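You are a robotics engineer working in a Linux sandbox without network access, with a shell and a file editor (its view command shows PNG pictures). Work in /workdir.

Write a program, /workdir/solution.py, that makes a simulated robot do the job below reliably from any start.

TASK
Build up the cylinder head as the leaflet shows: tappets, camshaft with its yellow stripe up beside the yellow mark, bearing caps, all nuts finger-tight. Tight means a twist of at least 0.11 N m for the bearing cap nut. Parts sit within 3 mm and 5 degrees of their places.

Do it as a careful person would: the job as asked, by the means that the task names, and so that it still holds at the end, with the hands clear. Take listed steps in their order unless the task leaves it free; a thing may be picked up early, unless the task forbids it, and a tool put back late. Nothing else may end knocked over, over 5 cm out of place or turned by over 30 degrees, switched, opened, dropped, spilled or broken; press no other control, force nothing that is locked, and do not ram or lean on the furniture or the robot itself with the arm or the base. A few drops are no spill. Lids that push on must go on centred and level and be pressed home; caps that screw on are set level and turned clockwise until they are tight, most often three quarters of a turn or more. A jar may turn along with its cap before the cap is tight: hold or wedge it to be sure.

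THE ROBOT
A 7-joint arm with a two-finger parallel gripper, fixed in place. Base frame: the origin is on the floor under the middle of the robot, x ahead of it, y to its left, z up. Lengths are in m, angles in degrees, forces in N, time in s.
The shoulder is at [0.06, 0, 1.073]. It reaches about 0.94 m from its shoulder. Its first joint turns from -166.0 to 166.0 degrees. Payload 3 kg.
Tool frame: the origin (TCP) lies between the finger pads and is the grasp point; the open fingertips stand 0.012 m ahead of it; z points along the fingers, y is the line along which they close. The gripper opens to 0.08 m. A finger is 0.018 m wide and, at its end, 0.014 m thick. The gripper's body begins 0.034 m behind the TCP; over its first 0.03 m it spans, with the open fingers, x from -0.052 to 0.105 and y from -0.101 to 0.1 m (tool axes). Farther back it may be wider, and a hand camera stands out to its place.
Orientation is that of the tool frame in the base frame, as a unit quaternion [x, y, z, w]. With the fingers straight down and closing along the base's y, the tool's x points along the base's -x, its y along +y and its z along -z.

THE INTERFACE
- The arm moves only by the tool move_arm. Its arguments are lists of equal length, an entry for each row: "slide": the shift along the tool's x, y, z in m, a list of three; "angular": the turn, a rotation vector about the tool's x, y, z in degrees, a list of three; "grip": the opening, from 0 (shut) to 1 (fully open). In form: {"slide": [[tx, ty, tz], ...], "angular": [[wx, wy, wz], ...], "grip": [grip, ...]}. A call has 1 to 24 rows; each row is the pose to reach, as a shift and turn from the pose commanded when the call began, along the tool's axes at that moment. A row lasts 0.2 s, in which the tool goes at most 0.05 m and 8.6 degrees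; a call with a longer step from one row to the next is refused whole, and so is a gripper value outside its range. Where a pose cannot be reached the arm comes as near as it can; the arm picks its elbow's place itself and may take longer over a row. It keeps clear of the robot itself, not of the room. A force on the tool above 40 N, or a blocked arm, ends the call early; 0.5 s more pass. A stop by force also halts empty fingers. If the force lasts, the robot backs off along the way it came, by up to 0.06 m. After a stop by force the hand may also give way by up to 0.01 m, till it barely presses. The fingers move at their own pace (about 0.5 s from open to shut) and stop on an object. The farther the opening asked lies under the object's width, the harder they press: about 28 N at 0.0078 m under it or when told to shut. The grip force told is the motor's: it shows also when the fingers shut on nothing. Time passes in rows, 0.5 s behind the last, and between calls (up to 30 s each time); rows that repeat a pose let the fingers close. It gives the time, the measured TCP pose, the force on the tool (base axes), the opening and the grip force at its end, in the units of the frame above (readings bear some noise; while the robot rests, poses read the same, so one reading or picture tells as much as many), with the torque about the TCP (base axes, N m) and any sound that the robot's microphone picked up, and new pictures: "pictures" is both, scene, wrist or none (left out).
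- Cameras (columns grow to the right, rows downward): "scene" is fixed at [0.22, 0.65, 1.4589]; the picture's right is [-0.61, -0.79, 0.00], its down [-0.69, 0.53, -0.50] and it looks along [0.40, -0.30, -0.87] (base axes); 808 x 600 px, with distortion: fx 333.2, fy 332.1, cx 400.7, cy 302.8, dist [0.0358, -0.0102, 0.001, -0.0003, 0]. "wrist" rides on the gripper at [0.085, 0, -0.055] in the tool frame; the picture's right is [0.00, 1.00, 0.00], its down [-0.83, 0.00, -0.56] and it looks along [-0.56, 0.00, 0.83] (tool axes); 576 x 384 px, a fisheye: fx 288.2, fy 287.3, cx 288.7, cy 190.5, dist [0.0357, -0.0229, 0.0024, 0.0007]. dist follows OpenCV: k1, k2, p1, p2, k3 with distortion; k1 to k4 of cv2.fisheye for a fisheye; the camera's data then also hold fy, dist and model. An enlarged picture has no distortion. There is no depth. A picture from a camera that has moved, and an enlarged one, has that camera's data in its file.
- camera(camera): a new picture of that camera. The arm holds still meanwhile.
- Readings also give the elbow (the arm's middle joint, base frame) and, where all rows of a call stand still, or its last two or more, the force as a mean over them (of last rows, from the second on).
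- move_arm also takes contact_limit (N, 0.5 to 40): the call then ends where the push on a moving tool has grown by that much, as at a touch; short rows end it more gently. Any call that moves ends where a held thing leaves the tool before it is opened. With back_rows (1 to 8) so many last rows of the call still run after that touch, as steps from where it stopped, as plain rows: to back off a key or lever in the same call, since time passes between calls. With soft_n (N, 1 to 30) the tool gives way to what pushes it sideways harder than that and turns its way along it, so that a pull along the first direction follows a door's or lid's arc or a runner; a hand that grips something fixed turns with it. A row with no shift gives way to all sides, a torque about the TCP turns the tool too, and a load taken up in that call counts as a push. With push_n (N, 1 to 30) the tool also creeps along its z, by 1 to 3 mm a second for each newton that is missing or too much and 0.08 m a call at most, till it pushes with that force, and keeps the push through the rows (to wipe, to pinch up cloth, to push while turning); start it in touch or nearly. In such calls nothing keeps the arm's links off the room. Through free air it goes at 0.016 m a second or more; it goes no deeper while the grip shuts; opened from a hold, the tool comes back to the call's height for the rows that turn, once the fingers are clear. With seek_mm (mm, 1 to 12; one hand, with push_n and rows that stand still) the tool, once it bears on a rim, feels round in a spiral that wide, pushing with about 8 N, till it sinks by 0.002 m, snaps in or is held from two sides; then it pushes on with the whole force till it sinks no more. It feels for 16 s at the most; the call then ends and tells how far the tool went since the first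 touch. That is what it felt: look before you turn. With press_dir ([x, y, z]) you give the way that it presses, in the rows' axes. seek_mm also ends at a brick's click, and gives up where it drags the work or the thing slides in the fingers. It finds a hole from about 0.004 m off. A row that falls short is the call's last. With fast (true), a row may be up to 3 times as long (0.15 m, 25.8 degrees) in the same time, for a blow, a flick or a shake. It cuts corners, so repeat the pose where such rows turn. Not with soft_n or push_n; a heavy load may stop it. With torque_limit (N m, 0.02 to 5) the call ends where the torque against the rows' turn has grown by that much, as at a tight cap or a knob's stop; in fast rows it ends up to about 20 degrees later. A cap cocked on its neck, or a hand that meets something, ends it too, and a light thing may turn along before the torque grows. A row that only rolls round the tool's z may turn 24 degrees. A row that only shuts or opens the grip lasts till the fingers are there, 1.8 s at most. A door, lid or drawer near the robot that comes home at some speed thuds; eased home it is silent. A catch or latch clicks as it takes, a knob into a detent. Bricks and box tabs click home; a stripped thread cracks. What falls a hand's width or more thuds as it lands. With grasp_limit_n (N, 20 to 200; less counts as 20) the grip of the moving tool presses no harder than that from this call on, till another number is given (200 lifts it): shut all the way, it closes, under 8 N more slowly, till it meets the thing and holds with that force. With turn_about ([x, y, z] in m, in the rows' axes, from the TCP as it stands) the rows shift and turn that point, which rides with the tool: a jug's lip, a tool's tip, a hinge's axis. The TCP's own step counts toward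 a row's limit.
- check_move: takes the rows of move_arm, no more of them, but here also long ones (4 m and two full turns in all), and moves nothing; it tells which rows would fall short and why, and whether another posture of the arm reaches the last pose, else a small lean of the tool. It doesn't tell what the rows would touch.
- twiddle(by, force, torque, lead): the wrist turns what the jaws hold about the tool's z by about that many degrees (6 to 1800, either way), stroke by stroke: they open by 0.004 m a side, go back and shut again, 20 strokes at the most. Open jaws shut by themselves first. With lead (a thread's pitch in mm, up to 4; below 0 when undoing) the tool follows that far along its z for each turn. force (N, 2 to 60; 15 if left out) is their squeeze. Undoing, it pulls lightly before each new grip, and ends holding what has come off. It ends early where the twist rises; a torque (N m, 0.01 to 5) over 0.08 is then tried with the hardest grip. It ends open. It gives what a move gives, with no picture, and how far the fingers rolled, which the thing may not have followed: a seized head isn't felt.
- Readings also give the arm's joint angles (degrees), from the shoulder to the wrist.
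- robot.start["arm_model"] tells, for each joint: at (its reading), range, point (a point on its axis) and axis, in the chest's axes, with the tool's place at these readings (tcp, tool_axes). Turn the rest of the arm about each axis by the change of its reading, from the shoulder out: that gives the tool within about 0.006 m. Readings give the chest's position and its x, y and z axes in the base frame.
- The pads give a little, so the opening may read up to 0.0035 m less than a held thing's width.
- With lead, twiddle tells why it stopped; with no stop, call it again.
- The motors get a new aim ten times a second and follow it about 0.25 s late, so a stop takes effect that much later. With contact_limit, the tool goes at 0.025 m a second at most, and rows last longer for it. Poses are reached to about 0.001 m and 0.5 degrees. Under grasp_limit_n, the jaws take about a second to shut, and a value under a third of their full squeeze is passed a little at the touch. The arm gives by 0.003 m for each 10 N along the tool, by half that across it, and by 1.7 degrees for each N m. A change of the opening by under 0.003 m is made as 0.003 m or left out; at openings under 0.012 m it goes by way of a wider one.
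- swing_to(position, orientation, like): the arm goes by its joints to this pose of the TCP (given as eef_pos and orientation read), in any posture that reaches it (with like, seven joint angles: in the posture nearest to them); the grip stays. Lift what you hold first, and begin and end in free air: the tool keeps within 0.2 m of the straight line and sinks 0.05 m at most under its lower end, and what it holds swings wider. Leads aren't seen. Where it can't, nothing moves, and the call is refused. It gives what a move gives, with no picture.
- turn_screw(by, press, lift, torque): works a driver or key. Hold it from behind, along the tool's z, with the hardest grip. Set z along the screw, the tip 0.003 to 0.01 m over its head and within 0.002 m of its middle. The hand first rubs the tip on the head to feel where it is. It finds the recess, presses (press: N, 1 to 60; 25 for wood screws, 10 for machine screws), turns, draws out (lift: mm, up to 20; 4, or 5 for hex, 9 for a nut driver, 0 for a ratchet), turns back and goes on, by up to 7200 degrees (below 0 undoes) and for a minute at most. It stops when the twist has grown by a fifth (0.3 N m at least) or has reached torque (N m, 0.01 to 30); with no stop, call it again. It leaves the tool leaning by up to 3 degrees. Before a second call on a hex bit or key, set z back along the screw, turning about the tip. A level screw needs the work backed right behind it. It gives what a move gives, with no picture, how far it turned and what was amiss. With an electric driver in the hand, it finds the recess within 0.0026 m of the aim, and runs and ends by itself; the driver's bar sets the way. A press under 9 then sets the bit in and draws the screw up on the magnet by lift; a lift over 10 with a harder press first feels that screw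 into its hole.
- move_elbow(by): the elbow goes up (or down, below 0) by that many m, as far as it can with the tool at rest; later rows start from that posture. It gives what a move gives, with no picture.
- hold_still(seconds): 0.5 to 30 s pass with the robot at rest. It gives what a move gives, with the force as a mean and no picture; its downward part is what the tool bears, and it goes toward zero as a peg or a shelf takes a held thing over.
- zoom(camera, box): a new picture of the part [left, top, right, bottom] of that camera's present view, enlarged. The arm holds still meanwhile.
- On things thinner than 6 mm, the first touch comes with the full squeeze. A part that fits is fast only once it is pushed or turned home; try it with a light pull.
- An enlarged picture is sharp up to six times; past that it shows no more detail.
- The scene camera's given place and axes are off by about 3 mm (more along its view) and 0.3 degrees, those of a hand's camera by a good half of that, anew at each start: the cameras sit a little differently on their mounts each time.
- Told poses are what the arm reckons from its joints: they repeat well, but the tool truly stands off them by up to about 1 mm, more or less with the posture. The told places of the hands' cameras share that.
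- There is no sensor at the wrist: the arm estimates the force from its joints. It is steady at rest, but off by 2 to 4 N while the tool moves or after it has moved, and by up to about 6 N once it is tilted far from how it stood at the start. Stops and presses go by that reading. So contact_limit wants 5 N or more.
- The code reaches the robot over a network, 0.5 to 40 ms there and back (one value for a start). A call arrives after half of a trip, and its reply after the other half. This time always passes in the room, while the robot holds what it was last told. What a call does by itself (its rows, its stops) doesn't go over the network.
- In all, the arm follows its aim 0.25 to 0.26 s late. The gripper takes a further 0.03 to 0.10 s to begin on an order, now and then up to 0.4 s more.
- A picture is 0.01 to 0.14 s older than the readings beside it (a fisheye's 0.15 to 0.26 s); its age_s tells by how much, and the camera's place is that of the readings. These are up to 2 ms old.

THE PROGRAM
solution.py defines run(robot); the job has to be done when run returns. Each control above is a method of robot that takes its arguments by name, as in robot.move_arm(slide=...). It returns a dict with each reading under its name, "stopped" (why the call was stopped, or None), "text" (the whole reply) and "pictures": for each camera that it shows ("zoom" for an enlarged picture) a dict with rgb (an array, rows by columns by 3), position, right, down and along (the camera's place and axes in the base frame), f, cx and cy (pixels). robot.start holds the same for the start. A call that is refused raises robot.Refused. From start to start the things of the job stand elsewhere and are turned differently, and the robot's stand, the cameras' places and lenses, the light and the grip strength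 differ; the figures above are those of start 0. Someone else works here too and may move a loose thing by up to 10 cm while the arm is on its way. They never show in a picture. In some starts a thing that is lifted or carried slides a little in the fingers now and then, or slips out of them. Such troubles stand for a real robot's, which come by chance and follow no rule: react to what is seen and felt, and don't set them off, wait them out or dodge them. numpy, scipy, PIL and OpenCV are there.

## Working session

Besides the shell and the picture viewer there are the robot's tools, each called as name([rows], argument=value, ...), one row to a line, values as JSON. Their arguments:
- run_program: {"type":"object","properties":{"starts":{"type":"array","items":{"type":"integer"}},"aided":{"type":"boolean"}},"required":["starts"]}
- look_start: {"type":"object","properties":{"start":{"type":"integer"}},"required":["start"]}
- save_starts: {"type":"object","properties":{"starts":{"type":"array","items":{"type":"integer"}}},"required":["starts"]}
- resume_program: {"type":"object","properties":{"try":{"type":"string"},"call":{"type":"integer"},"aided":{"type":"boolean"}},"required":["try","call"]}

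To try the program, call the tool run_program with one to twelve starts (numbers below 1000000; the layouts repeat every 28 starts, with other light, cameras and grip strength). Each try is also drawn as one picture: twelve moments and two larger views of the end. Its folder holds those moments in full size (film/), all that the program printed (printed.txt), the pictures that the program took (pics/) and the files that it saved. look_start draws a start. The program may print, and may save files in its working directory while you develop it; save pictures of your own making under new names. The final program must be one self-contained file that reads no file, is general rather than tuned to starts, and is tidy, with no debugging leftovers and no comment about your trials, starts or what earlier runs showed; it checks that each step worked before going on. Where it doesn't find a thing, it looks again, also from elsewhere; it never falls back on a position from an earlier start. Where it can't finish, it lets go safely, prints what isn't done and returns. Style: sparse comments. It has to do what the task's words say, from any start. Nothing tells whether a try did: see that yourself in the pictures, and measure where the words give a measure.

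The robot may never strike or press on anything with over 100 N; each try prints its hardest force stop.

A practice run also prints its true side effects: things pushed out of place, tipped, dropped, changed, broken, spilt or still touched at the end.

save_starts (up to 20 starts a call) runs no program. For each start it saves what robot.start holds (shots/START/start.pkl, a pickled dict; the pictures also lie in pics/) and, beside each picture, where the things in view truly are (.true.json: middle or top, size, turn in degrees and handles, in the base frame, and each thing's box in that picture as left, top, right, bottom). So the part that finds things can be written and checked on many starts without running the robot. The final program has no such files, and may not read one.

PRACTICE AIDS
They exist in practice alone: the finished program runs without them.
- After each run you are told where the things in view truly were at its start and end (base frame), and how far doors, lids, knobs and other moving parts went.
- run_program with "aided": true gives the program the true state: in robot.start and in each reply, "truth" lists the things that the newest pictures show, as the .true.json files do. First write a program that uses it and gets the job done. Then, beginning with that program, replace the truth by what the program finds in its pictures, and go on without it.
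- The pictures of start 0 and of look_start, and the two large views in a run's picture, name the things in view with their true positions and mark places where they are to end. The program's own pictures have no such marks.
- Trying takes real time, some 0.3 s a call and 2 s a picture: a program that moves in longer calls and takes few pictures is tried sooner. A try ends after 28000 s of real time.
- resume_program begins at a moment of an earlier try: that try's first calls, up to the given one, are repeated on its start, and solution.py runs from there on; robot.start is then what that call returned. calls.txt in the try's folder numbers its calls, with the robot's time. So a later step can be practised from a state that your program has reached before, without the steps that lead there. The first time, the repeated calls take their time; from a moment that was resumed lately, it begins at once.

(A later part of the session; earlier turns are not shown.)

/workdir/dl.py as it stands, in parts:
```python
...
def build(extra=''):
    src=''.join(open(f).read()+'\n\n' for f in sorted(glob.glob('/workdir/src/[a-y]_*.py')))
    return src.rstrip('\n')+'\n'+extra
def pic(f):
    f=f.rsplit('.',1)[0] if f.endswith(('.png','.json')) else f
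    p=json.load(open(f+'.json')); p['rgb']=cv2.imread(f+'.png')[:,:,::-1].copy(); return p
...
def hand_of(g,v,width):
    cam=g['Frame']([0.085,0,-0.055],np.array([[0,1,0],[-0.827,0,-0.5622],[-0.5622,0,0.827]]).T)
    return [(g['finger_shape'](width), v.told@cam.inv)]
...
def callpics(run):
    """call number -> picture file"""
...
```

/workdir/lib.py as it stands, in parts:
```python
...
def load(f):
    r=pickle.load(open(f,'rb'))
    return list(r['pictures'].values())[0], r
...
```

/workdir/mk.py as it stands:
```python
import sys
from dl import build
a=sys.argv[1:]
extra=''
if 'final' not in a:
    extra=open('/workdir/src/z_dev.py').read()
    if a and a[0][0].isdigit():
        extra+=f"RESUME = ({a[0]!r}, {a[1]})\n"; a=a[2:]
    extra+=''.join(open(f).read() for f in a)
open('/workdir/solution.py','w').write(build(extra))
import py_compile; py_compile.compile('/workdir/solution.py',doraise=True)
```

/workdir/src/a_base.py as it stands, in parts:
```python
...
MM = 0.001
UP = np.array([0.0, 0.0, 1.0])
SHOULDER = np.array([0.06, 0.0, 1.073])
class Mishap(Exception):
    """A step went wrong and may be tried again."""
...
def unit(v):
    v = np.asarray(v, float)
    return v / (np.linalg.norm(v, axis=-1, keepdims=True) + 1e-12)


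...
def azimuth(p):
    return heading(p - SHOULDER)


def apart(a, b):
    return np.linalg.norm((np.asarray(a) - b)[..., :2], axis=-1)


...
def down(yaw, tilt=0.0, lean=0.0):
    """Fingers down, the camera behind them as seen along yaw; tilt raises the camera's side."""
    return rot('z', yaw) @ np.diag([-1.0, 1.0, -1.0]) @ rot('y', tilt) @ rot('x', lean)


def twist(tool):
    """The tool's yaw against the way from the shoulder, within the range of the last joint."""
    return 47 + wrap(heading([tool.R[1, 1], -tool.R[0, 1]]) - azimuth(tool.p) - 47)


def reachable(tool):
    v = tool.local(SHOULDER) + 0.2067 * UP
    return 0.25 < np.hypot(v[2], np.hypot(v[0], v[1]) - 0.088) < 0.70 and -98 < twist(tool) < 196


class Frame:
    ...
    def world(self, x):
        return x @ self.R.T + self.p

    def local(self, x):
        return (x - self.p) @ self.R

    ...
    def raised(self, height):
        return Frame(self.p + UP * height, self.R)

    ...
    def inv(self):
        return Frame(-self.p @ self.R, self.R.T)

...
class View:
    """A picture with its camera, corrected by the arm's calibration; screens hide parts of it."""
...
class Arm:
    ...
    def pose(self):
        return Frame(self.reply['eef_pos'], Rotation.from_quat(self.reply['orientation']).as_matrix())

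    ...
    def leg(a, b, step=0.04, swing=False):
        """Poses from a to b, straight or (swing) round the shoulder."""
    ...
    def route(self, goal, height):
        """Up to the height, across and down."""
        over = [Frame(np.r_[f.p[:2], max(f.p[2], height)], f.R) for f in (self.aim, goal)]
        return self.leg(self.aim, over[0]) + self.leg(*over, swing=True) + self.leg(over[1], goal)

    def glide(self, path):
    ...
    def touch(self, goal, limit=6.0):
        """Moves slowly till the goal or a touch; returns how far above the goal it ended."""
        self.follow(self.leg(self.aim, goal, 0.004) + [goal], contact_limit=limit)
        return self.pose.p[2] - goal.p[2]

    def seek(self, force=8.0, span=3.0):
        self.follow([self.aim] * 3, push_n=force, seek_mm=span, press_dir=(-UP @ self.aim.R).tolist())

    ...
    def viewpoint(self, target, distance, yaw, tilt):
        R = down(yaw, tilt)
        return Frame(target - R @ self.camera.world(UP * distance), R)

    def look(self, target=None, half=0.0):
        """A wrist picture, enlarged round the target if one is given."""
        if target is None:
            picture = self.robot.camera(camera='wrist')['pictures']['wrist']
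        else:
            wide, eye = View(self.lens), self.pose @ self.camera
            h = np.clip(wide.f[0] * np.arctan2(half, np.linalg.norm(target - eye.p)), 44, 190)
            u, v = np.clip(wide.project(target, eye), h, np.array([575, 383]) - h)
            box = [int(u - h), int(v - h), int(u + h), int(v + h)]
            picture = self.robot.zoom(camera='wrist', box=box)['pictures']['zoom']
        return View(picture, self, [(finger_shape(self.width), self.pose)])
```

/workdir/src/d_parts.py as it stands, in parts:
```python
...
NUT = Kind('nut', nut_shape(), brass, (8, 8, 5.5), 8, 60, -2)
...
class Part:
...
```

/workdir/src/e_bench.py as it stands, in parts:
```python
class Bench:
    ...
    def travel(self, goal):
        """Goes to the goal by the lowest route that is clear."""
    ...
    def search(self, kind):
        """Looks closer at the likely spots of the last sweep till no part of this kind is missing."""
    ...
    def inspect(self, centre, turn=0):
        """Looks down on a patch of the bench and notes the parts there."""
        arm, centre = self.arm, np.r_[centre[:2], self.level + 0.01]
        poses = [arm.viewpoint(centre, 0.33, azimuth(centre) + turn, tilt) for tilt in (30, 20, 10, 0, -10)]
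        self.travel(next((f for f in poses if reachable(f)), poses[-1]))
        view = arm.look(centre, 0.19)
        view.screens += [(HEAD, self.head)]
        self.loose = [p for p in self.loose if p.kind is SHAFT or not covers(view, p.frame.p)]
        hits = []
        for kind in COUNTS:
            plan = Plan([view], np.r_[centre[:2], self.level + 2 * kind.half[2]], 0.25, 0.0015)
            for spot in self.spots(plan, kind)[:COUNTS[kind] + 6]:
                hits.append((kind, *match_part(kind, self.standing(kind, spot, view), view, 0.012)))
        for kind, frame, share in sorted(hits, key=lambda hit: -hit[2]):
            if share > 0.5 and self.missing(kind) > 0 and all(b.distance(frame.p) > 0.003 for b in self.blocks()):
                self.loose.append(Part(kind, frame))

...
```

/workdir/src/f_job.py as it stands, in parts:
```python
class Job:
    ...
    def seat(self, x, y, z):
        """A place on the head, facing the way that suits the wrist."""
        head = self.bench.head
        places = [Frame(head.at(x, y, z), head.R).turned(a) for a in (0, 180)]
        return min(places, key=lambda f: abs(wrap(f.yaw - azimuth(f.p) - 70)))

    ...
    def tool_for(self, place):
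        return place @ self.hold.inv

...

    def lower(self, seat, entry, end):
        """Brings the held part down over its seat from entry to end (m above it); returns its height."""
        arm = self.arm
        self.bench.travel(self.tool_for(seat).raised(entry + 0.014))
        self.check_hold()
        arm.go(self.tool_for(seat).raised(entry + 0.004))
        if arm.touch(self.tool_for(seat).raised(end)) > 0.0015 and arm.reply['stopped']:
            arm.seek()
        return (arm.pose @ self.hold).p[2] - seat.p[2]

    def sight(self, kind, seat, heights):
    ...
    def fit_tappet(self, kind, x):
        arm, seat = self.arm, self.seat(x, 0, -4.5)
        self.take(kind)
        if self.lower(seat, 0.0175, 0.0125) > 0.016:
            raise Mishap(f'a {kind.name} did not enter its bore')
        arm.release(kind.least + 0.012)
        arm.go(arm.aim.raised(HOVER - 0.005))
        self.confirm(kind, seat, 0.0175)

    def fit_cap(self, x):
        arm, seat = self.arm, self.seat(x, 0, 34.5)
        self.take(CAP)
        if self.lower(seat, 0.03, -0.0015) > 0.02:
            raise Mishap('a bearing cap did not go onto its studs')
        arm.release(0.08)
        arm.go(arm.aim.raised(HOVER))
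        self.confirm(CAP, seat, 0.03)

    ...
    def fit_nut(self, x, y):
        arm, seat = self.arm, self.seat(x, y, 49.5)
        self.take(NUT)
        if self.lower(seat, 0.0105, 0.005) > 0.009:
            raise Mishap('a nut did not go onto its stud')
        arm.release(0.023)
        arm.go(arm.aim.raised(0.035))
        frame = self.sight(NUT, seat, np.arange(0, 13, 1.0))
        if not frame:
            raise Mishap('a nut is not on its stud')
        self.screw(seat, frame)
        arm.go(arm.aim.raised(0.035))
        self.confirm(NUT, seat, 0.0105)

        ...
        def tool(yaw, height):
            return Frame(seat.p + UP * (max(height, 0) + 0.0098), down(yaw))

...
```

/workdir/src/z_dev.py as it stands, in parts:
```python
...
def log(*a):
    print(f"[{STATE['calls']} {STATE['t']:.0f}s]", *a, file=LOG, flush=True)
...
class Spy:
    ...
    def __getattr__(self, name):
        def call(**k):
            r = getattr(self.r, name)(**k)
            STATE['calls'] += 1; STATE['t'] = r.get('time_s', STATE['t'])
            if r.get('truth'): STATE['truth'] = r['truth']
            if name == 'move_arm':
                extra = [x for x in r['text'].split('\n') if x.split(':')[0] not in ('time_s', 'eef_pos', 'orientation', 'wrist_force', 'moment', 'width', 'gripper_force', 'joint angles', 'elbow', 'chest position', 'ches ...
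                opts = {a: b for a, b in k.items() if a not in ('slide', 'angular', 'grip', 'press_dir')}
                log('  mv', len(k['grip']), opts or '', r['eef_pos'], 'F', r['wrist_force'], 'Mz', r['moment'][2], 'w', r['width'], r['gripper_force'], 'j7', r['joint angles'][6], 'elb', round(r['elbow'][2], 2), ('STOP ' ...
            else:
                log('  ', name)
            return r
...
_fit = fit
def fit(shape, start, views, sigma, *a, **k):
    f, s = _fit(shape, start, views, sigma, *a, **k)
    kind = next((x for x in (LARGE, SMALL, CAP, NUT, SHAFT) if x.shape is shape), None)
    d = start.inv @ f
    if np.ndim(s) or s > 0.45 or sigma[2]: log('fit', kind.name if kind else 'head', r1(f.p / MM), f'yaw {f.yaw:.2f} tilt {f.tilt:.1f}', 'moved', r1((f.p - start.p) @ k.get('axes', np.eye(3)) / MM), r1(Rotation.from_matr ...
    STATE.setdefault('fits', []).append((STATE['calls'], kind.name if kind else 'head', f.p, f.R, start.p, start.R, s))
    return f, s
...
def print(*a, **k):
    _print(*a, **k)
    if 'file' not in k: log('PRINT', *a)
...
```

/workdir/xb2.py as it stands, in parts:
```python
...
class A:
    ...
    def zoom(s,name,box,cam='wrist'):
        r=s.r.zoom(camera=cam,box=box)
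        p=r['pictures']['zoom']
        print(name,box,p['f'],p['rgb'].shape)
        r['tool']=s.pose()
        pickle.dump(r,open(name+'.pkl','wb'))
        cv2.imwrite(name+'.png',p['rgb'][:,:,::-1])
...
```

```bash
cd /workdir && cat > t4.py <<'E'
from dl import *
import pickle,re
exec(build())
run=sys.argv[1]
m=callpics(run)
L=open(f'runs/{run}/log.txt').read().split('\n')
for c in sorted(m)[:30]:
    l=[x for x in L if x.startswith(f'[{c-1} ') and ' mv ' in x]
    if not l: continue
    p=np.array(eval(re.search(r'\] +mv \d+ +(\[.*?\])',l[0]).group(1)))
    P=pic(m[c])
    if 'zoom' not in m[c]:
        v=View(P); t=hand_of(globals(),v,0.03)[0][1]
        print(c,np.round((t.p-p)/MM,2),np.round((t.p-p)@t.R/MM,2))
for s in range(0,28,3):
    st=pickle.load(open(f'shots/{s}/start.pkl','rb'))
    v=View(st['pictures']['wrist']); T=Frame(st['eef_pos'],Rotation.from_quat(st['orientation']).as_matrix())
    c=T.inv@v.told
    print(s,np.round(c.p/MM,2),np.round(c.R[:,2],4),np.round(c.R[:,0],4))
E
python3 t4.py 018_start6; cat runs/018_start6/pics/103_zoom.json; grep -n "def look" -A12 xb2.py | head -40
```

```text
4 [-1.3   0.46 -0.15] [-1.21 -0.58 -0.37]
6 [-1.08  0.31 -0.18] [-1.09  0.12 -0.29]
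8 [-0.93  0.31 -0.31] [-0.9   0.49 -0.06]
10 [-1.27 -0.04  0.16] [-0.18  1.24 -0.26]
12 [-1.14  0.05 -0.06] [0.17 1.12 0.14]
14 [-1.08  0.3  -0.01] [0.41 1.02 0.2 ]
93 [-1.31  0.03  0.02] [0.47 1.21 0.18]
0 [ 85.78   0.   -55.04] [-5.620e-01 -6.000e-04  8.271e-01] [-2.e-04  1.e+00  6.e-04]
3 [ 85.    -0.63 -55.  ] [-0.5623 -0.0013  0.827 ] [-7.0e-04  1.0e+00  1.1e-03]
6 [ 86.1   0.3 -54.9] [-5.628e-01  7.000e-04  8.266e-01] [ 7.e-04  1.e+00 -4.e-04]
9 [ 8.62e+01 -3.00e-02 -5.49e+01] [-5.613e-01  7.000e-04  8.276e-01] [-4.0e-04  1.0e+00 -1.2e-03]
12 [ 85.3  -0.9 -54.8] [-0.5622 -0.0019  0.827 ] [-0.001   1.      0.0016]
15 [ 85.1   1.4 -54.8] [-5.622e-01  3.000e-04  8.270e-01] [ 1.e-04  1.e+00 -2.e-04]
18 [ 84.8  -0.5 -54.7] [-5.625e-01  3.000e-04  8.268e-01] [ 5.e-04  1.e+00 -0.e+00]
21 [ 84.01  -0.53 -54.83] [-5.625e-01 -8.000e-04  8.268e-01] [0.0011 1.     0.0018]
24 [ 86.    0.  -54.8] [-5.625e-01 -5.000e-04  8.268e-01] [-1.3e-03  1.0e+00 -2.0e-04]
27 [ 8.621e+01  7.000e-02 -5.463e+01] [-5.630e-01 -1.000e-04  8.264e-01] [-1.e-04  1.e+00  0.e+00]
{"position": [0.5567, 0.2664, 0.9411], "right": [-0.706, -0.7082, 0.0024], "down": [-0.5711, 0.5713, 0.5893], "along": [-0.4188, 0.4147, -0.8079], "f": 1033.9, "cx": 284.8, "cy": 260.3, "age_s": 0.182}
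```

```bash
cd /workdir && python3 - <<'E'
p='src/a_base.py'; s=open(p).read()
s=s.replace("""        if target is None:
            picture = self.robot.camera(camera='wrist')['pictures']['wrist']
""","""        if target is None:
            self.reply = self.robot.camera(camera='wrist')
""")
s=s.replace("""            picture = self.robot.zoom(camera='wrist', box=box)['pictures']['zoom']
""","""            self.reply = self.robot.zoom(camera='wrist', box=box)
        # The camera's place is taken from the tool's, so that what is seen agrees with how the arm moves.
        picture = dict(self.reply['pictures']['wrist' if target is None else 'zoom'], position=self.pose.world(self.camera.p))
""")
open(p,'w').write(s)
p='src/f_job.py'; s=open(p).read()
s=s.replace("""    def lower(self, seat, entry, end):
        \"\"\"Brings the held part down over its seat from entry to end (m above it); returns its height.\"\"\"""","""    def lower(self, seat, entry, inside, end):
        \"\"\"Brings the held part down over its seat; the heights are counted from the seat.\"\"\"""")
s=s.replace("""        if arm.touch(self.tool_for(seat).raised(end)) > 0.0015 and arm.reply['stopped']:
            arm.seek()
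        return (arm.pose @ self.hold).p[2] - seat.p[2]
""","""        if end + arm.touch(self.tool_for(seat).raised(end)) > inside:
            arm.seek()
        if (arm.pose @ self.hold).p[2] - seat.p[2] > inside:
            raise Mishap(f'a {arm.held.kind.name} did not enter its place')
""")
s=s.replace("""        if self.lower(seat, 0.0175, 0.0125) > 0.016:
            raise Mishap(f'a {kind.name} did not enter its bore')
""","""        self.lower(seat, 0.0175, 0.014, 0.0115)
""")
s=s.replace("""        if self.lower(seat, 0.03, -0.0015) > 0.02:
            raise Mishap('a bearing cap did not go onto its studs')
""","""        self.lower(seat, 0.03, 0.004, -0.0015)
""")
s=s.replace("""        if self.lower(seat, 0.0105, 0.005) > 0.009:
            raise Mishap('a nut did not go onto its stud')
""","""        self.lower(seat, 0.0105, 0.0088, 0.005)
""")
open(p,'w').write(s)
p='src/z_dev.py'; s=open(p).read()
s=s.replace("""def fit(shape, start, views, sigma, *a, **k):
    f, s = _fit(shape, start, views, sigma, *a, **k)
""","""def fit(shape, start, views, sigma, *a, **k):
    f, s = _fit(shape, start, views, sigma, *a, **k)
    if len(a) > 1: k['axes'] = a[1]
""")
s=s.replace("('STOP ' + r['stopped']) if r['stopped'] else '', str(extra)[:400] if extra else '')","('STOP ' + r['stopped'][:90]) if r['stopped'] else '', str([x for x in extra if not x.startswith('stopped in')] or '')[:400])")
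s=s.replace("                log('  ', name)","                log('  ', name, r.get('eef_pos'), r.get('width'))")
open(p,'w').write(s)
open('noscrew.py','w').write('''
Job.screw = lambda self, seat, nut: None
_confirm = Job.confirm
Job.confirm = lambda self, kind, seat, entry: self.bench.fitted.append(Part(NUT, seat.raised(0.007))) if kind is NUT else _confirm(self, kind, seat, entry)
''')
E
python3 mk.py noscrew.py
```

```text
(no output)
```

run_program(starts=[0,1,2,3], aided=true)

```text
start 0: the program ran to its end; ended at 5 s after 3 calls; force stops 0; side effects: none; picture: runs/021_start0/film.png
truly, at the start (base frame, m): large silver tappet middle [0.213, 0.701, 0.757], turned -28.0 degrees; small black tappet middle [0.277, 0.666, 0.757], turned -28.0 degrees; large silver tappet middle [0.309, 0.726, 0.757], turned -28.0 degrees; small black tappet middle [0.246, 0.76, 0.757], turned -28.0 degrees; large silver tappet middle [0.278, 0.82, 0.757], turned -28.0 degrees; small black tappet middle [0.341, 0.786, 0.757], turned -28.0 degrees; camshaft middle [0.39, 0.424, 0.769], turned -55.0 degrees; bearing cap middle [0.747, 0.356, 0.754], turned -31.0 degrees; bearing cap middle [0.792, 0.327, 0.754], turned -36.0 degrees; bearing cap middle [0.838, 0.298, 0.754], turned -32.0 degrees; bearing cap nut middle [0.704, 0.289, 0.749], turned -33.0 degrees; bearing cap nut middle [0.677, 0.247, 0.749], turned -24.0 degrees; bearing cap nut middle [0.749, 0.26, 0.749], turned -16.0 degrees; bearing cap nut middle [0.722, 0.218, 0.749], turned -7.0 degrees; bearing cap nut middle [0.795, 0.231, 0.749], turned 1.0 degrees; bearing cap nut middle [0.767, 0.189, 0.749], turned 10.0 degrees
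truly, at the end (base frame, m): large silver tappet middle [0.213, 0.701, 0.757], turned -28.0 degrees; small black tappet middle [0.277, 0.666, 0.757], turned -28.0 degrees; large silver tappet middle [0.309, 0.726, 0.757], turned -28.0 degrees; small black tappet middle [0.246, 0.76, 0.757], turned -28.0 degrees; large silver tappet middle [0.278, 0.82, 0.757], turned -28.0 degrees; small black tappet middle [0.341, 0.786, 0.757], turned -28.0 degrees; camshaft middle [0.39, 0.424, 0.769], turned -55.0 degrees; bearing cap middle [0.747, 0.356, 0.754], turned -31.0 degrees; bearing cap middle [0.792, 0.327, 0.754], turned -36.0 degrees; bearing cap middle [0.838, 0.298, 0.754], turned -32.0 degrees; bearing cap nut middle [0.704, 0.289, 0.749], turned -33.0 degrees; bearing cap nut middle [0.677, 0.247, 0.749], turned -24.0 degrees; bearing cap nut middle [0.749, 0.26, 0.749], turned -16.0 degrees; bearing cap nut middle [0.722, 0.218, 0.749], turned -7.0 degrees; bearing cap nut middle [0.795, 0.231, 0.749], turned 1.0 degrees; bearing cap nut middle [0.767, 0.189, 0.749], turned 10.0 degrees
  ~~~~^^^^^^^^^^^^
  File "solution.py", line 1202, in run
    Job(robot).run()
    ~~~~~~~~~~~~~~^^
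  File "solution.py", line 1187, in run
    self.bench.find_head()
    ~~~~~~~~~~~~~~~~~~~~^^
  File "solution.py", line 740, in find_head
    self.views += self.sweep(list(azimuths))
                  ~~~~~~~~~~^^^^^^^^^^^^^^^^
  File "solution.py", line 730, in sweep
    views.append(self.arm.look())
                 ~~~~~~~~~~~~~^^
  File "solution.py", line 249, in look
    picture = dict(self.reply['pictures']['wrist' if target is None else 'zoom'], position=self.pose.world(self.camera.p))
                                                                                           ^^^^^^^^^
  File "solution.py", line 157, in pose
    return Frame(self.reply['eef_pos'], Rotation.from_quat(self.reply['orientation']).as_matrix())
                 ~~~~~~~~~~^^^^^^^^^^^
KeyError: 'eef_pos'

real 4 cpu 0 loose 0 fitted 0

start 1: the program ran to its end; ended at 7 s after 4 calls; force stops 0; side effects: none; picture: runs/021_start1/film.png
truly, at the start (base frame, m): large silver tappet middle [0.198, 0.621, 0.757], turned -45.0 degrees; small black tappet middle [0.249, 0.57, 0.757], turned -45.0 degrees; large silver tappet middle [0.297, 0.619, 0.757], turned -45.0 degrees; small black tappet middle [0.246, 0.669, 0.757], turned -45.0 degrees; large silver tappet middle [0.294, 0.718, 0.757], turned -45.0 degrees; small black tappet middle [0.345, 0.667, 0.757], turned -45.0 degrees; camshaft middle [0.382, 0.366, 0.769], turned -37.0 degrees; bearing cap middle [0.722, 0.413, 0.754], turned -39.0 degrees; bearing cap middle [0.762, 0.377, 0.754], turned -44.0 degrees; bearing cap middle [0.803, 0.342, 0.754], turned -40.0 degrees; bearing cap nut middle [0.669, 0.353, 0.749], turned -41.0 degrees; bearing cap nut middle [0.636, 0.316, 0.749], turned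 -32.0 degrees; bearing cap nut middle [0.71, 0.317, 0.749], turned -24.0 degrees; bearing cap nut middle [0.676, 0.28, 0.749], turned -15.0 degrees; bearing cap nut middle [0.75, 0.282, 0.749], turned -7.0 degrees; bearing cap nut middle [0.717, 0.244, 0.749], turned 2.0 degrees
truly, at the end (base frame, m): large silver tappet middle [0.198, 0.621, 0.757], turned -45.0 degrees; small black tappet middle [0.249, 0.57, 0.757], turned -45.0 degrees; large silver tappet middle [0.297, 0.619, 0.757], turned -45.0 degrees; small black tappet middle [0.246, 0.669, 0.757], turned -45.0 degrees; large silver tappet middle [0.294, 0.718, 0.757], turned -45.0 degrees; small black tappet middle [0.345, 0.667, 0.757], turned -45.0 degrees; camshaft middle [0.382, 0.366, 0.769], turned -37.0 degrees; bearing cap middle [0.722, 0.413, 0.754], turned -39.0 degrees; bearing cap middle [0.762, 0.377, 0.754], turned -44.0 degrees; bearing cap middle [0.803, 0.342, 0.754], turned -40.0 degrees; bearing cap nut middle [0.669, 0.353, 0.749], turned -41.0 degrees; bearing cap nut middle [0.636, 0.316, 0.749], turned -32.0 degrees; bearing cap nut middle [0.71, 0.317, 0.749], turned -24.0 degrees; bearing cap nut middle [0.676, 0.28, 0.749], turned -15.0 degrees; bearing cap nut middle [0.75, 0.282, 0.749], turned -7.0 degrees; bearing cap nut middle [0.717, 0.244, 0.749], turned 2.0 degrees
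  ~~~~^^^^^^^^^^^^
  File "solution.py", line 1202, in run
    Job(robot).run()
    ~~~~~~~~~~~~~~^^
  File "solution.py", line 1187, in run
    self.bench.find_head()
    ~~~~~~~~~~~~~~~~~~~~^^
  File "solution.py", line 740, in find_head
    self.views += self.sweep(list(azimuths))
                  ~~~~~~~~~~^^^^^^^^^^^^^^^^
  File "solution.py", line 730, in sweep
    views.append(self.arm.look())
                 ~~~~~~~~~~~~~^^
  File "solution.py", line 249, in look
    picture = dict(self.reply['pictures']['wrist' if target is None else 'zoom'], position=self.pose.world(self.camera.p))
                                                                                           ^^^^^^^^^
  File "solution.py", line 157, in pose
    return Frame(self.reply['eef_pos'], Rotation.from_quat(self.reply['orientation']).as_matrix())
                 ~~~~~~~~~~^^^^^^^^^^^
KeyError: 'eef_pos'

real 5 cpu 0 loose 0 fitted 0

start 2: the program ran to its end; ended at 3 s after 3 calls; force stops 0; side effects: none; picture: runs/021_start2/film.png
truly, at the start (base frame, m): large silver tappet middle [0.668, 0.407, 0.757], turned -108.0 degrees; small black tappet middle [0.646, 0.338, 0.757], turned -108.0 degrees; large silver tappet middle [0.71, 0.317, 0.757], turned -108.0 degrees; small black tappet middle [0.733, 0.385, 0.757], turned -108.0 degrees; large silver tappet middle [0.797, 0.364, 0.757], turned -108.0 degrees; small black tappet middle [0.775, 0.296, 0.757], turned -108.0 degrees; camshaft middle [0.55, 0.049, 0.769], turned -92.0 degrees; bearing cap middle [0.705, -0.286, 0.754], turned -68.0 degrees; bearing cap middle [0.723, -0.337, 0.754], turned -73.0 degrees; bearing cap middle [0.741, -0.388, 0.754], turned -69.0 degrees; bearing cap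 nut middle [0.63, -0.313, 0.749], turned -70.0 degrees; bearing cap nut middle [0.583, -0.33, 0.749], turned -61.0 degrees; bearing cap nut middle [0.648, -0.364, 0.749], turned -53.0 degrees; bearing cap nut middle [0.601, -0.381, 0.749], turned -44.0 degrees; bearing cap nut middle [0.666, -0.415, 0.749], turned -36.0 degrees; bearing cap nut middle [0.619, -0.432, 0.749], turned -27.0 degrees
truly, at the end (base frame, m): large silver tappet middle [0.668, 0.407, 0.757], turned -108.0 degrees; camshaft middle [0.55, 0.049, 0.769], turned -92.0 degrees; bearing cap middle [0.705, -0.286, 0.754], turned -68.0 degrees; bearing cap middle [0.723, -0.337, 0.754], turned -73.0 degrees; bearing cap middle [0.741, -0.388, 0.754], turned -69.0 degrees; bearing cap nut middle [0.63, -0.313, 0.749], turned -70.0 degrees; bearing cap nut middle [0.583, -0.33, 0.749], turned -61.0 degrees; bearing cap nut middle [0.648, -0.364, 0.749], turned -53.0 degrees; bearing cap nut middle [0.601, -0.381, 0.749], turned -44.0 degrees; bearing cap nut middle [0.666, -0.415, 0.749], turned -36.0 degrees; bearing cap nut middle [0.619, -0.432, 0.749], turned -27.0 degrees; bearing cap tray middle [0.672, -0.355, 0.746], turned -70.0 degrees
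  ~~~~^^^^^^^^^^^^
  File "solution.py", line 1202, in run
    Job(robot).run()
    ~~~~~~~~~~~~~~^^
  File "solution.py", line 1187, in run
    self.bench.find_head()
    ~~~~~~~~~~~~~~~~~~~~^^
  File "solution.py", line 740, in find_head
    self.views += self.sweep(list(azimuths))
                  ~~~~~~~~~~^^^^^^^^^^^^^^^^
  File "solution.py", line 730, in sweep
    views.append(self.arm.look())
                 ~~~~~~~~~~~~~^^
  File "solution.py", line 249, in look
    picture = dict(self.reply['pictures']['wrist' if target is None else 'zoom'], position=self.pose.world(self.camera.p))
                                                                                           ^^^^^^^^^
  File "solution.py", line 157, in pose
    return Frame(self.reply['eef_pos'], Rotation.from_quat(self.reply['orientation']).as_matrix())
                 ~~~~~~~~~~^^^^^^^^^^^
KeyError: 'eef_pos'

real 3 cpu 0 loose 0 fitted 0

start 3: the program ran to its end; ended at 7 s after 4 calls; force stops 0; side effects: none; picture: runs/021_start3/film.png
truly, at the start (base frame, m): large silver tappet middle [0.06, 0.682, 0.757], turned -8.0 degrees; small black tappet middle [0.131, 0.672, 0.757], turned -8.0 degrees; large silver tappet middle [0.141, 0.74, 0.757], turned -8.0 degrees; small black tappet middle [0.07, 0.75, 0.757], turned -8.0 degrees; large silver tappet middle [0.079, 0.817, 0.757], turned -8.0 degrees; small black tappet middle [0.15, 0.807, 0.757], turned -8.0 degrees; camshaft middle [0.206, 0.323, 0.769], turned -45.0 degrees; bearing cap middle [0.541, 0.382, 0.754], turned -56.0 degrees; bearing cap middle [0.569, 0.336, 0.754], turned -61.0 degrees; bearing cap middle [0.597, 0.29, 0.754], turned -57.0 degrees; bearing cap nut middle [0.473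, 0.34, 0.749], turned -58.0 degrees; bearing cap nut middle [0.43, 0.314, 0.749], turned -49.0 degrees; bearing cap nut middle [0.501, 0.294, 0.749], turned -41.0 degrees; bearing cap nut middle [0.458, 0.268, 0.749], turned -32.0 degrees; bearing cap nut middle [0.529, 0.248, 0.749], turned -24.0 degrees; bearing cap nut middle [0.487, 0.222, 0.749], turned -15.0 degrees
truly, at the end (base frame, m): large silver tappet middle [0.06, 0.682, 0.757], turned -8.0 degrees; small black tappet middle [0.131, 0.672, 0.757], turned -8.0 degrees; large silver tappet middle [0.141, 0.74, 0.757], turned -8.0 degrees; small black tappet middle [0.07, 0.75, 0.757], turned -8.0 degrees; large silver tappet middle [0.079, 0.817, 0.757], turned -8.0 degrees; small black tappet middle [0.15, 0.807, 0.757], turned -8.0 degrees; camshaft middle [0.206, 0.323, 0.769], turned -45.0 degrees; bearing cap middle [0.541, 0.382, 0.754], turned -56.0 degrees; bearing cap middle [0.569, 0.336, 0.754], turned -61.0 degrees; bearing cap middle [0.597, 0.29, 0.754], turned -57.0 degrees; bearing cap nut middle [0.473, 0.34, 0.749], turned -58.0 degrees; bearing cap nut middle [0.43, 0.314, 0.749], turned -49.0 degrees; bearing cap nut middle [0.501, 0.294, 0.749], turned -41.0 degrees; bearing cap nut middle [0.458, 0.268, 0.749], turned -32.0 degrees; bearing cap nut middle [0.529, 0.248, 0.749], turned -24.0 degrees; bearing cap nut middle [0.487, 0.222, 0.749], turned -15.0 degrees
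  ~~~~^^^^^^^^^^^^
  File "solution.py", line 1202, in run
    Job(robot).run()
    ~~~~~~~~~~~~~~^^
  File "solution.py", line 1187, in run
    self.bench.find_head()
    ~~~~~~~~~~~~~~~~~~~~^^
  File "solution.py", line 740, in find_head
    self.views += self.sweep(list(azimuths))
                  ~~~~~~~~~~^^^^^^^^^^^^^^^^
  File "solution.py", line 730, in sweep
    views.append(self.arm.look())
                 ~~~~~~~~~~~~~^^
  File "solution.py", line 249, in look
    picture = dict(self.reply['pictures']['wrist' if target is None else 'zoom'], position=self.pose.world(self.camera.p))
                                                                                           ^^^^^^^^^
  File "solution.py", line 157, in pose
    return Frame(self.reply['eef_pos'], Rotation.from_quat(self.reply['orientation']).as_matrix())
                 ~~~~~~~~~~^^^^^^^^^^^
KeyError: 'eef_pos'

real 6 cpu 0 loose 0 fitted 0
```

```bash
cd /workdir && python3 - <<'E'
p='src/a_base.py'; s=open(p).read()
s=s.replace("self.reply = self.robot.camera(camera='wrist')\n","picture = self.robot.camera(camera='wrist')['pictures']['wrist']\n")
s=s.replace("self.reply = self.robot.zoom(camera='wrist', box=box)\n","picture = self.robot.zoom(camera='wrist', box=box)['pictures']['zoom']\n")
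s=s.replace("picture = dict(self.reply['pictures']['wrist' if target is None else 'zoom'], position=","picture = dict(picture, position=")
open(p,'w').write(s)
p='src/z_dev.py'; s=open(p).read()
s=s.replace("                log('  ', name, r.get('eef_pos'), r.get('width'))","                log('  ', name)")
open(p,'w').write(s)
E
python3 mk.py noscrew.py; grep -n "def look" -A14 solution.py
```

```text
238:    def look(self, target=None, half=0.0):
239-        """A wrist picture, enlarged round the target if one is given."""
240-        if target is None:
241-            picture = self.robot.camera(camera='wrist')['pictures']['wrist']
242-        else:
243-            wide, eye = View(self.lens), self.pose @ self.camera
244-            h = np.clip(wide.f[0] * np.arctan2(half, np.linalg.norm(target - eye.p)), 44, 190)
245-            u, v = np.clip(wide.project(target, eye), h, np.array([575, 383]) - h)
246-            box = [int(u - h), int(v - h), int(u + h), int(v + h)]
247-            picture = self.robot.zoom(camera='wrist', box=box)['pictures']['zoom']
248-        # The camera's place is taken from the tool's, so that what is seen agrees with how the arm moves.
249-        picture = dict(picture, position=self.pose.world(self.camera.p))
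250-        return View(picture, self, [(finger_shape(self.width), self.pose)])
251-
252-
--
992:    def look_for(self, kind):
993-        bench = self.bench
994-        bench.loose = [p for p in bench.loose if p.kind is not kind]
995-        self.arm.opening = 0.08
996-        bench.views = bench.sweep([azimuth(bench.head.p) + a for a in range(-68, 69, 27)])
997-        bench.search(kind)
998-
999-    def lower(self, seat, entry, inside, end):
1000-        """Brings the held part down over its seat; the heights are counted from the seat."""
1001-        arm = self.arm
1002-        self.bench.travel(self.tool_for(seat).raised(entry + 0.014))
1003-        self.check_hold()
1004-        arm.go(self.tool_for(seat).raised(entry + 0.004))
1005-        if end + arm.touch(self.tool_for(seat).raised(end)) > inside:
1006-            arm.seek()
```

run_program(starts=[0,1,2], aided=true)

```text
start 0: the program ran to its end; ended at 24 s after 14 calls; force stops 0; side effects: none; picture: runs/022_start0/film.png
truly, at the start (base frame, m): large silver tappet middle [0.213, 0.701, 0.757], turned -28.0 degrees; small black tappet middle [0.277, 0.666, 0.757], turned -28.0 degrees; large silver tappet middle [0.309, 0.726, 0.757], turned -28.0 degrees; small black tappet middle [0.246, 0.76, 0.757], turned -28.0 degrees; large silver tappet middle [0.278, 0.82, 0.757], turned -28.0 degrees; small black tappet middle [0.341, 0.786, 0.757], turned -28.0 degrees; camshaft middle [0.39, 0.424, 0.769], turned -55.0 degrees; bearing cap middle [0.747, 0.356, 0.754], turned -31.0 degrees; bearing cap middle [0.792, 0.327, 0.754], turned -36.0 degrees; bearing cap middle [0.838, 0.298, 0.754], turned -32.0 degrees; bearing cap nut middle [0.704, 0.289, 0.749], turned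 -33.0 degrees; bearing cap nut middle [0.677, 0.247, 0.749], turned -24.0 degrees; bearing cap nut middle [0.749, 0.26, 0.749], turned -16.0 degrees; bearing cap nut middle [0.722, 0.218, 0.749], turned -7.0 degrees; bearing cap nut middle [0.795, 0.231, 0.749], turned 1.0 degrees; bearing cap nut middle [0.767, 0.189, 0.749], turned 10.0 degrees
truly, at the end (base frame, m): large silver tappet middle [0.213, 0.701, 0.757], turned -28.0 degrees; small black tappet middle [0.277, 0.666, 0.757], turned -28.0 degrees; large silver tappet middle [0.309, 0.726, 0.757], turned -28.0 degrees; small black tappet middle [0.246, 0.76, 0.757], turned -28.0 degrees; large silver tappet middle [0.278, 0.82, 0.757], turned -28.0 degrees; small black tappet middle [0.341, 0.786, 0.757], turned -28.0 degrees; camshaft middle [0.39, 0.424, 0.769], turned -55.0 degrees; bearing cap middle [0.747, 0.356, 0.754], turned -31.0 degrees; bearing cap middle [0.792, 0.327, 0.754], turned -36.0 degrees; bearing cap middle [0.838, 0.298, 0.754], turned -32.0 degrees; bearing cap nut middle [0.704, 0.289, 0.749], turned -33.0 degrees; bearing cap nut middle [0.677, 0.247, 0.749], turned -24.0 degrees; bearing cap nut middle [0.749, 0.26, 0.749], turned -16.0 degrees; bearing cap nut middle [0.722, 0.218, 0.749], turned -7.0 degrees; bearing cap nut middle [0.795, 0.231, 0.749], turned 1.0 degrees; bearing cap nut middle [0.767, 0.189, 0.749], turned 10.0 degrees
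Traceback (most recent call last):
  File "solution.py", line 1286, in run
    _run(Spy(robot))
    ~~~~^^^^^^^^^^^^
  File "solution.py", line 1202, in run
    Job(robot).run()
    ~~~~~~~~~~~~~~^^
  File "solution.py", line 1187, in run
    self.bench.find_head()
    ~~~~~~~~~~~~~~~~~~~~^^
  File "solution.py", line 743, in find_head
    if score > 0.3 and self.measure_head(rough):
                       ~~~~~~~~~~~~~~~~~^^^^^^^
  File "solution.py", line 750, in measure_head
    self.travel(arm.viewpoint(rough.p, 0.3, facing, 30))
    ~~~~~~~~~~~^^^^^^^^^^^^^^^^^^^^^^^^^^^^^^^^^^^^^^^^^
  File "solution.py", line 722, in travel
    self.arm.glide(route)
    ~~~~~~~~~~~~~~^^^^^^^
  File "solution.py", line 203, in glide
    raise Mishap('the arm was stopped on its way')
<run_path>.Mishap: the arm was stopped on its way

real 15 cpu 1 loose 0 fitted 0

start 1: the program ran to its end; ended at 37 s after 20 calls; force stops 0; side effects: none; picture: runs/022_start1/film.png
truly, at the start (base frame, m): large silver tappet middle [0.198, 0.621, 0.757], turned -45.0 degrees; small black tappet middle [0.249, 0.57, 0.757], turned -45.0 degrees; large silver tappet middle [0.297, 0.619, 0.757], turned -45.0 degrees; small black tappet middle [0.246, 0.669, 0.757], turned -45.0 degrees; large silver tappet middle [0.294, 0.718, 0.757], turned -45.0 degrees; small black tappet middle [0.345, 0.667, 0.757], turned -45.0 degrees; camshaft middle [0.382, 0.366, 0.769], turned -37.0 degrees; bearing cap middle [0.722, 0.413, 0.754], turned -39.0 degrees; bearing cap middle [0.762, 0.377, 0.754], turned -44.0 degrees; bearing cap middle [0.803, 0.342, 0.754], turned -40.0 degrees; bearing cap nut middle [0.669, 0.353, 0.749], turned -41.0 degrees; bearing cap nut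 middle [0.636, 0.316, 0.749], turned -32.0 degrees; bearing cap nut middle [0.71, 0.317, 0.749], turned -24.0 degrees; bearing cap nut middle [0.676, 0.28, 0.749], turned -15.0 degrees; bearing cap nut middle [0.75, 0.282, 0.749], turned -7.0 degrees; bearing cap nut middle [0.717, 0.244, 0.749], turned 2.0 degrees
truly, at the end (base frame, m): large silver tappet middle [0.198, 0.621, 0.757], turned -45.0 degrees; small black tappet middle [0.249, 0.57, 0.757], turned -45.0 degrees; large silver tappet middle [0.297, 0.619, 0.757], turned -45.0 degrees; small black tappet middle [0.246, 0.669, 0.757], turned -45.0 degrees; large silver tappet middle [0.294, 0.718, 0.757], turned -45.0 degrees; small black tappet middle [0.345, 0.667, 0.757], turned -45.0 degrees; camshaft middle [0.382, 0.366, 0.769], turned -37.0 degrees; bearing cap middle [0.722, 0.413, 0.754], turned -39.0 degrees; bearing cap middle [0.762, 0.377, 0.754], turned -44.0 degrees; bearing cap middle [0.803, 0.342, 0.754], turned -40.0 degrees; bearing cap nut middle [0.669, 0.353, 0.749], turned -41.0 degrees; bearing cap nut middle [0.636, 0.316, 0.749], turned -32.0 degrees; bearing cap nut middle [0.71, 0.317, 0.749], turned -24.0 degrees; bearing cap nut middle [0.676, 0.28, 0.749], turned -15.0 degrees; bearing cap nut middle [0.75, 0.282, 0.749], turned -7.0 degrees; bearing cap nut middle [0.717, 0.244, 0.749], turned 2.0 degrees
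 recent call last):
  File "solution.py", line 1286, in run
    _run(Spy(robot))
    ~~~~^^^^^^^^^^^^
  File "solution.py", line 1202, in run
    Job(robot).run()
    ~~~~~~~~~~~~~~^^
  File "solution.py", line 1187, in run
    self.bench.find_head()
    ~~~~~~~~~~~~~~~~~~~~^^
  File "solution.py", line 743, in find_head
    if score > 0.3 and self.measure_head(rough):
                       ~~~~~~~~~~~~~~~~~^^^^^^^
  File "solution.py", line 761, in measure_head
    arm.go(arm.viewpoint(head.p, 0.2 if tilt else 0.185, facing + turn, tilt))
    ~~~~~~^^^^^^^^^^^^^^^^^^^^^^^^^^^^^^^^^^^^^^^^^^^^^^^^^^^^^^^^^^^^^^^^^^^^
  File "solution.py", line 209, in go
    self.glide(self.leg(self.aim, goal, step))
    ~~~~~~~~~~^^^^^^^^^^^^^^^^^^^^^^^^^^^^^^^^
  File "solution.py", line 203, in glide
    raise Mishap('the arm was stopped on its way')
<run_path>.Mishap: the arm was stopped on its way

real 24 cpu 2 loose 0 fitted 0

start 2: the program ran to its end; ended at 24 s after 14 calls; force stops 0; side effects: none; picture: runs/022_start2/film.png
truly, at the start (base frame, m): large silver tappet middle [0.668, 0.407, 0.757], turned -108.0 degrees; small black tappet middle [0.646, 0.338, 0.757], turned -108.0 degrees; large silver tappet middle [0.71, 0.317, 0.757], turned -108.0 degrees; small black tappet middle [0.733, 0.385, 0.757], turned -108.0 degrees; large silver tappet middle [0.797, 0.364, 0.757], turned -108.0 degrees; small black tappet middle [0.775, 0.296, 0.757], turned -108.0 degrees; camshaft middle [0.55, 0.049, 0.769], turned -92.0 degrees; bearing cap middle [0.705, -0.286, 0.754], turned -68.0 degrees; bearing cap middle [0.723, -0.337, 0.754], turned -73.0 degrees; bearing cap middle [0.741, -0.388, 0.754], turned -69.0 degrees; bearing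 cap nut middle [0.63, -0.313, 0.749], turned -70.0 degrees; bearing cap nut middle [0.583, -0.33, 0.749], turned -61.0 degrees; bearing cap nut middle [0.648, -0.364, 0.749], turned -53.0 degrees; bearing cap nut middle [0.601, -0.381, 0.749], turned -44.0 degrees; bearing cap nut middle [0.666, -0.415, 0.749], turned -36.0 degrees; bearing cap nut middle [0.619, -0.432, 0.749], turned -27.0 degrees
truly, at the end (base frame, m): large silver tappet middle [0.668, 0.407, 0.757], turned -108.0 degrees; small black tappet middle [0.646, 0.338, 0.757], turned -108.0 degrees; large silver tappet middle [0.71, 0.317, 0.757], turned -108.0 degrees; small black tappet middle [0.733, 0.385, 0.757], turned -108.0 degrees; large silver tappet middle [0.797, 0.364, 0.757], turned -108.0 degrees; small black tappet middle [0.775, 0.296, 0.757], turned -108.0 degrees; camshaft middle [0.55, 0.049, 0.769], turned -92.0 degrees; bearing cap middle [0.705, -0.286, 0.754], turned -68.0 degrees; bearing cap middle [0.723, -0.337, 0.754], turned -73.0 degrees; bearing cap middle [0.741, -0.388, 0.754], turned -69.0 degrees; bearing cap nut middle [0.63, -0.313, 0.749], turned -70.0 degrees; bearing cap nut middle [0.583, -0.33, 0.749], turned -61.0 degrees; bearing cap nut middle [0.648, -0.364, 0.749], turned -53.0 degrees; bearing cap nut middle [0.601, -0.381, 0.749], turned -44.0 degrees; bearing cap nut middle [0.666, -0.415, 0.749], turned -36.0 degrees; bearing cap nut middle [0.619, -0.432, 0.749], turned -27.0 degrees
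Traceback (most recent call last):
  File "solution.py", line 1286, in run
    _run(Spy(robot))
    ~~~~^^^^^^^^^^^^
  File "solution.py", line 1202, in run
    Job(robot).run()
    ~~~~~~~~~~~~~~^^
  File "solution.py", line 1187, in run
    self.bench.find_head()
    ~~~~~~~~~~~~~~~~~~~~^^
  File "solution.py", line 743, in find_head
    if score > 0.3 and self.measure_head(rough):
                       ~~~~~~~~~~~~~~~~~^^^^^^^
  File "solution.py", line 750, in measure_head
    self.travel(arm.viewpoint(rough.p, 0.3, facing, 30))
    ~~~~~~~~~~~^^^^^^^^^^^^^^^^^^^^^^^^^^^^^^^^^^^^^^^^^
  File "solution.py", line 722, in travel
    self.arm.glide(route)
    ~~~~~~~~~~~~~~^^^^^^^
  File "solution.py", line 203, in glide
    raise Mishap('the arm was stopped on its way')
<run_path>.Mishap: the arm was stopped on its way

real 16 cpu 1 loose 0 fitted 0
```

```bash
cd /workdir && for s in 0 1 2; do grep " mv " runs/022_start$s/log.txt | tail -2 | cut -c1-600; done; grep -n "def .*check_move\|check_move" xb2.py | head
```

```text
[12 19s]   mv 12  [0.0275, 0.5986, 1.0782] F [0.2, 0.5, -0.2] Mz 0.18 w 0.0801 0.0 j7 -70.1 elb 1.37  
[14 24s]   mv 22  [0.379, 0.6031, 1.0574] F [-1.4, 2.1, 0.5] Mz 0.14 w 0.0801 0.0 j7 -26.0 elb 1.17  ['out of reach, approached as far as the arm can: row 14 (row 14: the arm is stretched; short by 0.015 m and 4.0 degrees)']
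[18 34s]   mv 13  [0.4644, 0.4952, 0.9217] F [-1.7, -1.4, 1.3] Mz 0.0 w 0.08 0.0 j7 74.1 elb 1.32  
[20 37s]   mv 15  [0.5001, 0.5162, 0.9304] F [-1.9, -0.5, 2.4] Mz 0.15 w 0.08 0.0 j7 -6.5 elb 1.11  ['out of reach, approached as far as the arm can: row 13 (row 13: the arm is stretched; short by 0.003 m and 4.0 degrees)']
[12 18s]   mv 12  [0.0289, 0.5988, 1.0788] F [2.7, -0.2, -1.3] Mz 0.03 w 0.0801 0.0 j7 -67.6 elb 1.37  
[14 24s]   mv 24  [0.689, 0.2426, 1.0561] F [0.8, 2.3, -2.4] Mz 0.02 w 0.0801 0.1 j7 -19.3 elb 1.15  ['out of reach, approached as far as the arm can: row 24 (row 24: the arm is stretched; short by 0.02 m and 3.0 degrees)']
```

```bash
cd /workdir && python3 - <<'E'
p='src/a_base.py'; s=open(p).read()
s=s.replace("""def reachable(tool):
    v = tool.local(SHOULDER) + 0.2067 * UP
    return 0.25 < np.hypot(v[2], np.hypot(v[0], v[1]) - 0.088) < 0.70 and -98 < twist(tool) < 196
""","""def stretch(tool):
    \"\"\"How far the wrist is from the shoulder.\"\"\"
    v = tool.local(SHOULDER) + 0.2067 * UP
    return np.hypot(v[2], np.hypot(v[0], v[1]) - 0.088)


def reachable(tool):
    return 0.27 < stretch(tool) < 0.70 and apart(tool.p, SHOULDER) > 0.3 and -98 < twist(tool) < 196
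""")
s=s.replace("""        return self.leg(self.aim, over[0]) + self.leg(*over, swing=True) + self.leg(over[1], goal)
""","""        path = self.leg(self.aim, over[0]) + self.leg(*over, swing=True) + self.leg(over[1], goal)
        return [Frame(f.p + unit(SHOULDER - f.p) * max(0, stretch(f) - 0.702), f.R) for f in path]
""")
s=s.replace("""        R = down(yaw, tilt)
        return Frame(target - R @ self.camera.world(UP * distance), R)
""","""        \"\"\"The pose that looks at the target, tilted less where the arm can't reach otherwise.\"\"\"
        poses = [Frame(target - R @ self.camera.world(UP * distance), R) for R in (down(yaw, t) for t in range(tilt, -21, -4))]
        return next((f for f in poses if reachable(f) and stretch(f) < 0.69), poses[-1])
""")
open(p,'w').write(s)
p='src/e_bench.py'; s=open(p).read()
s=s.replace("""        poses = [arm.viewpoint(centre, 0.33, azimuth(centre) + turn, tilt) for tilt in (30, 20, 10, 0, -10)]
        self.travel(next((f for f in poses if reachable(f)), poses[-1]))
""","""        self.travel(arm.viewpoint(centre, 0.33, azimuth(centre) + turn, 30))
""")
open(p,'w').write(s)
E
python3 mk.py noscrew.py
```

```text
(no output)
```

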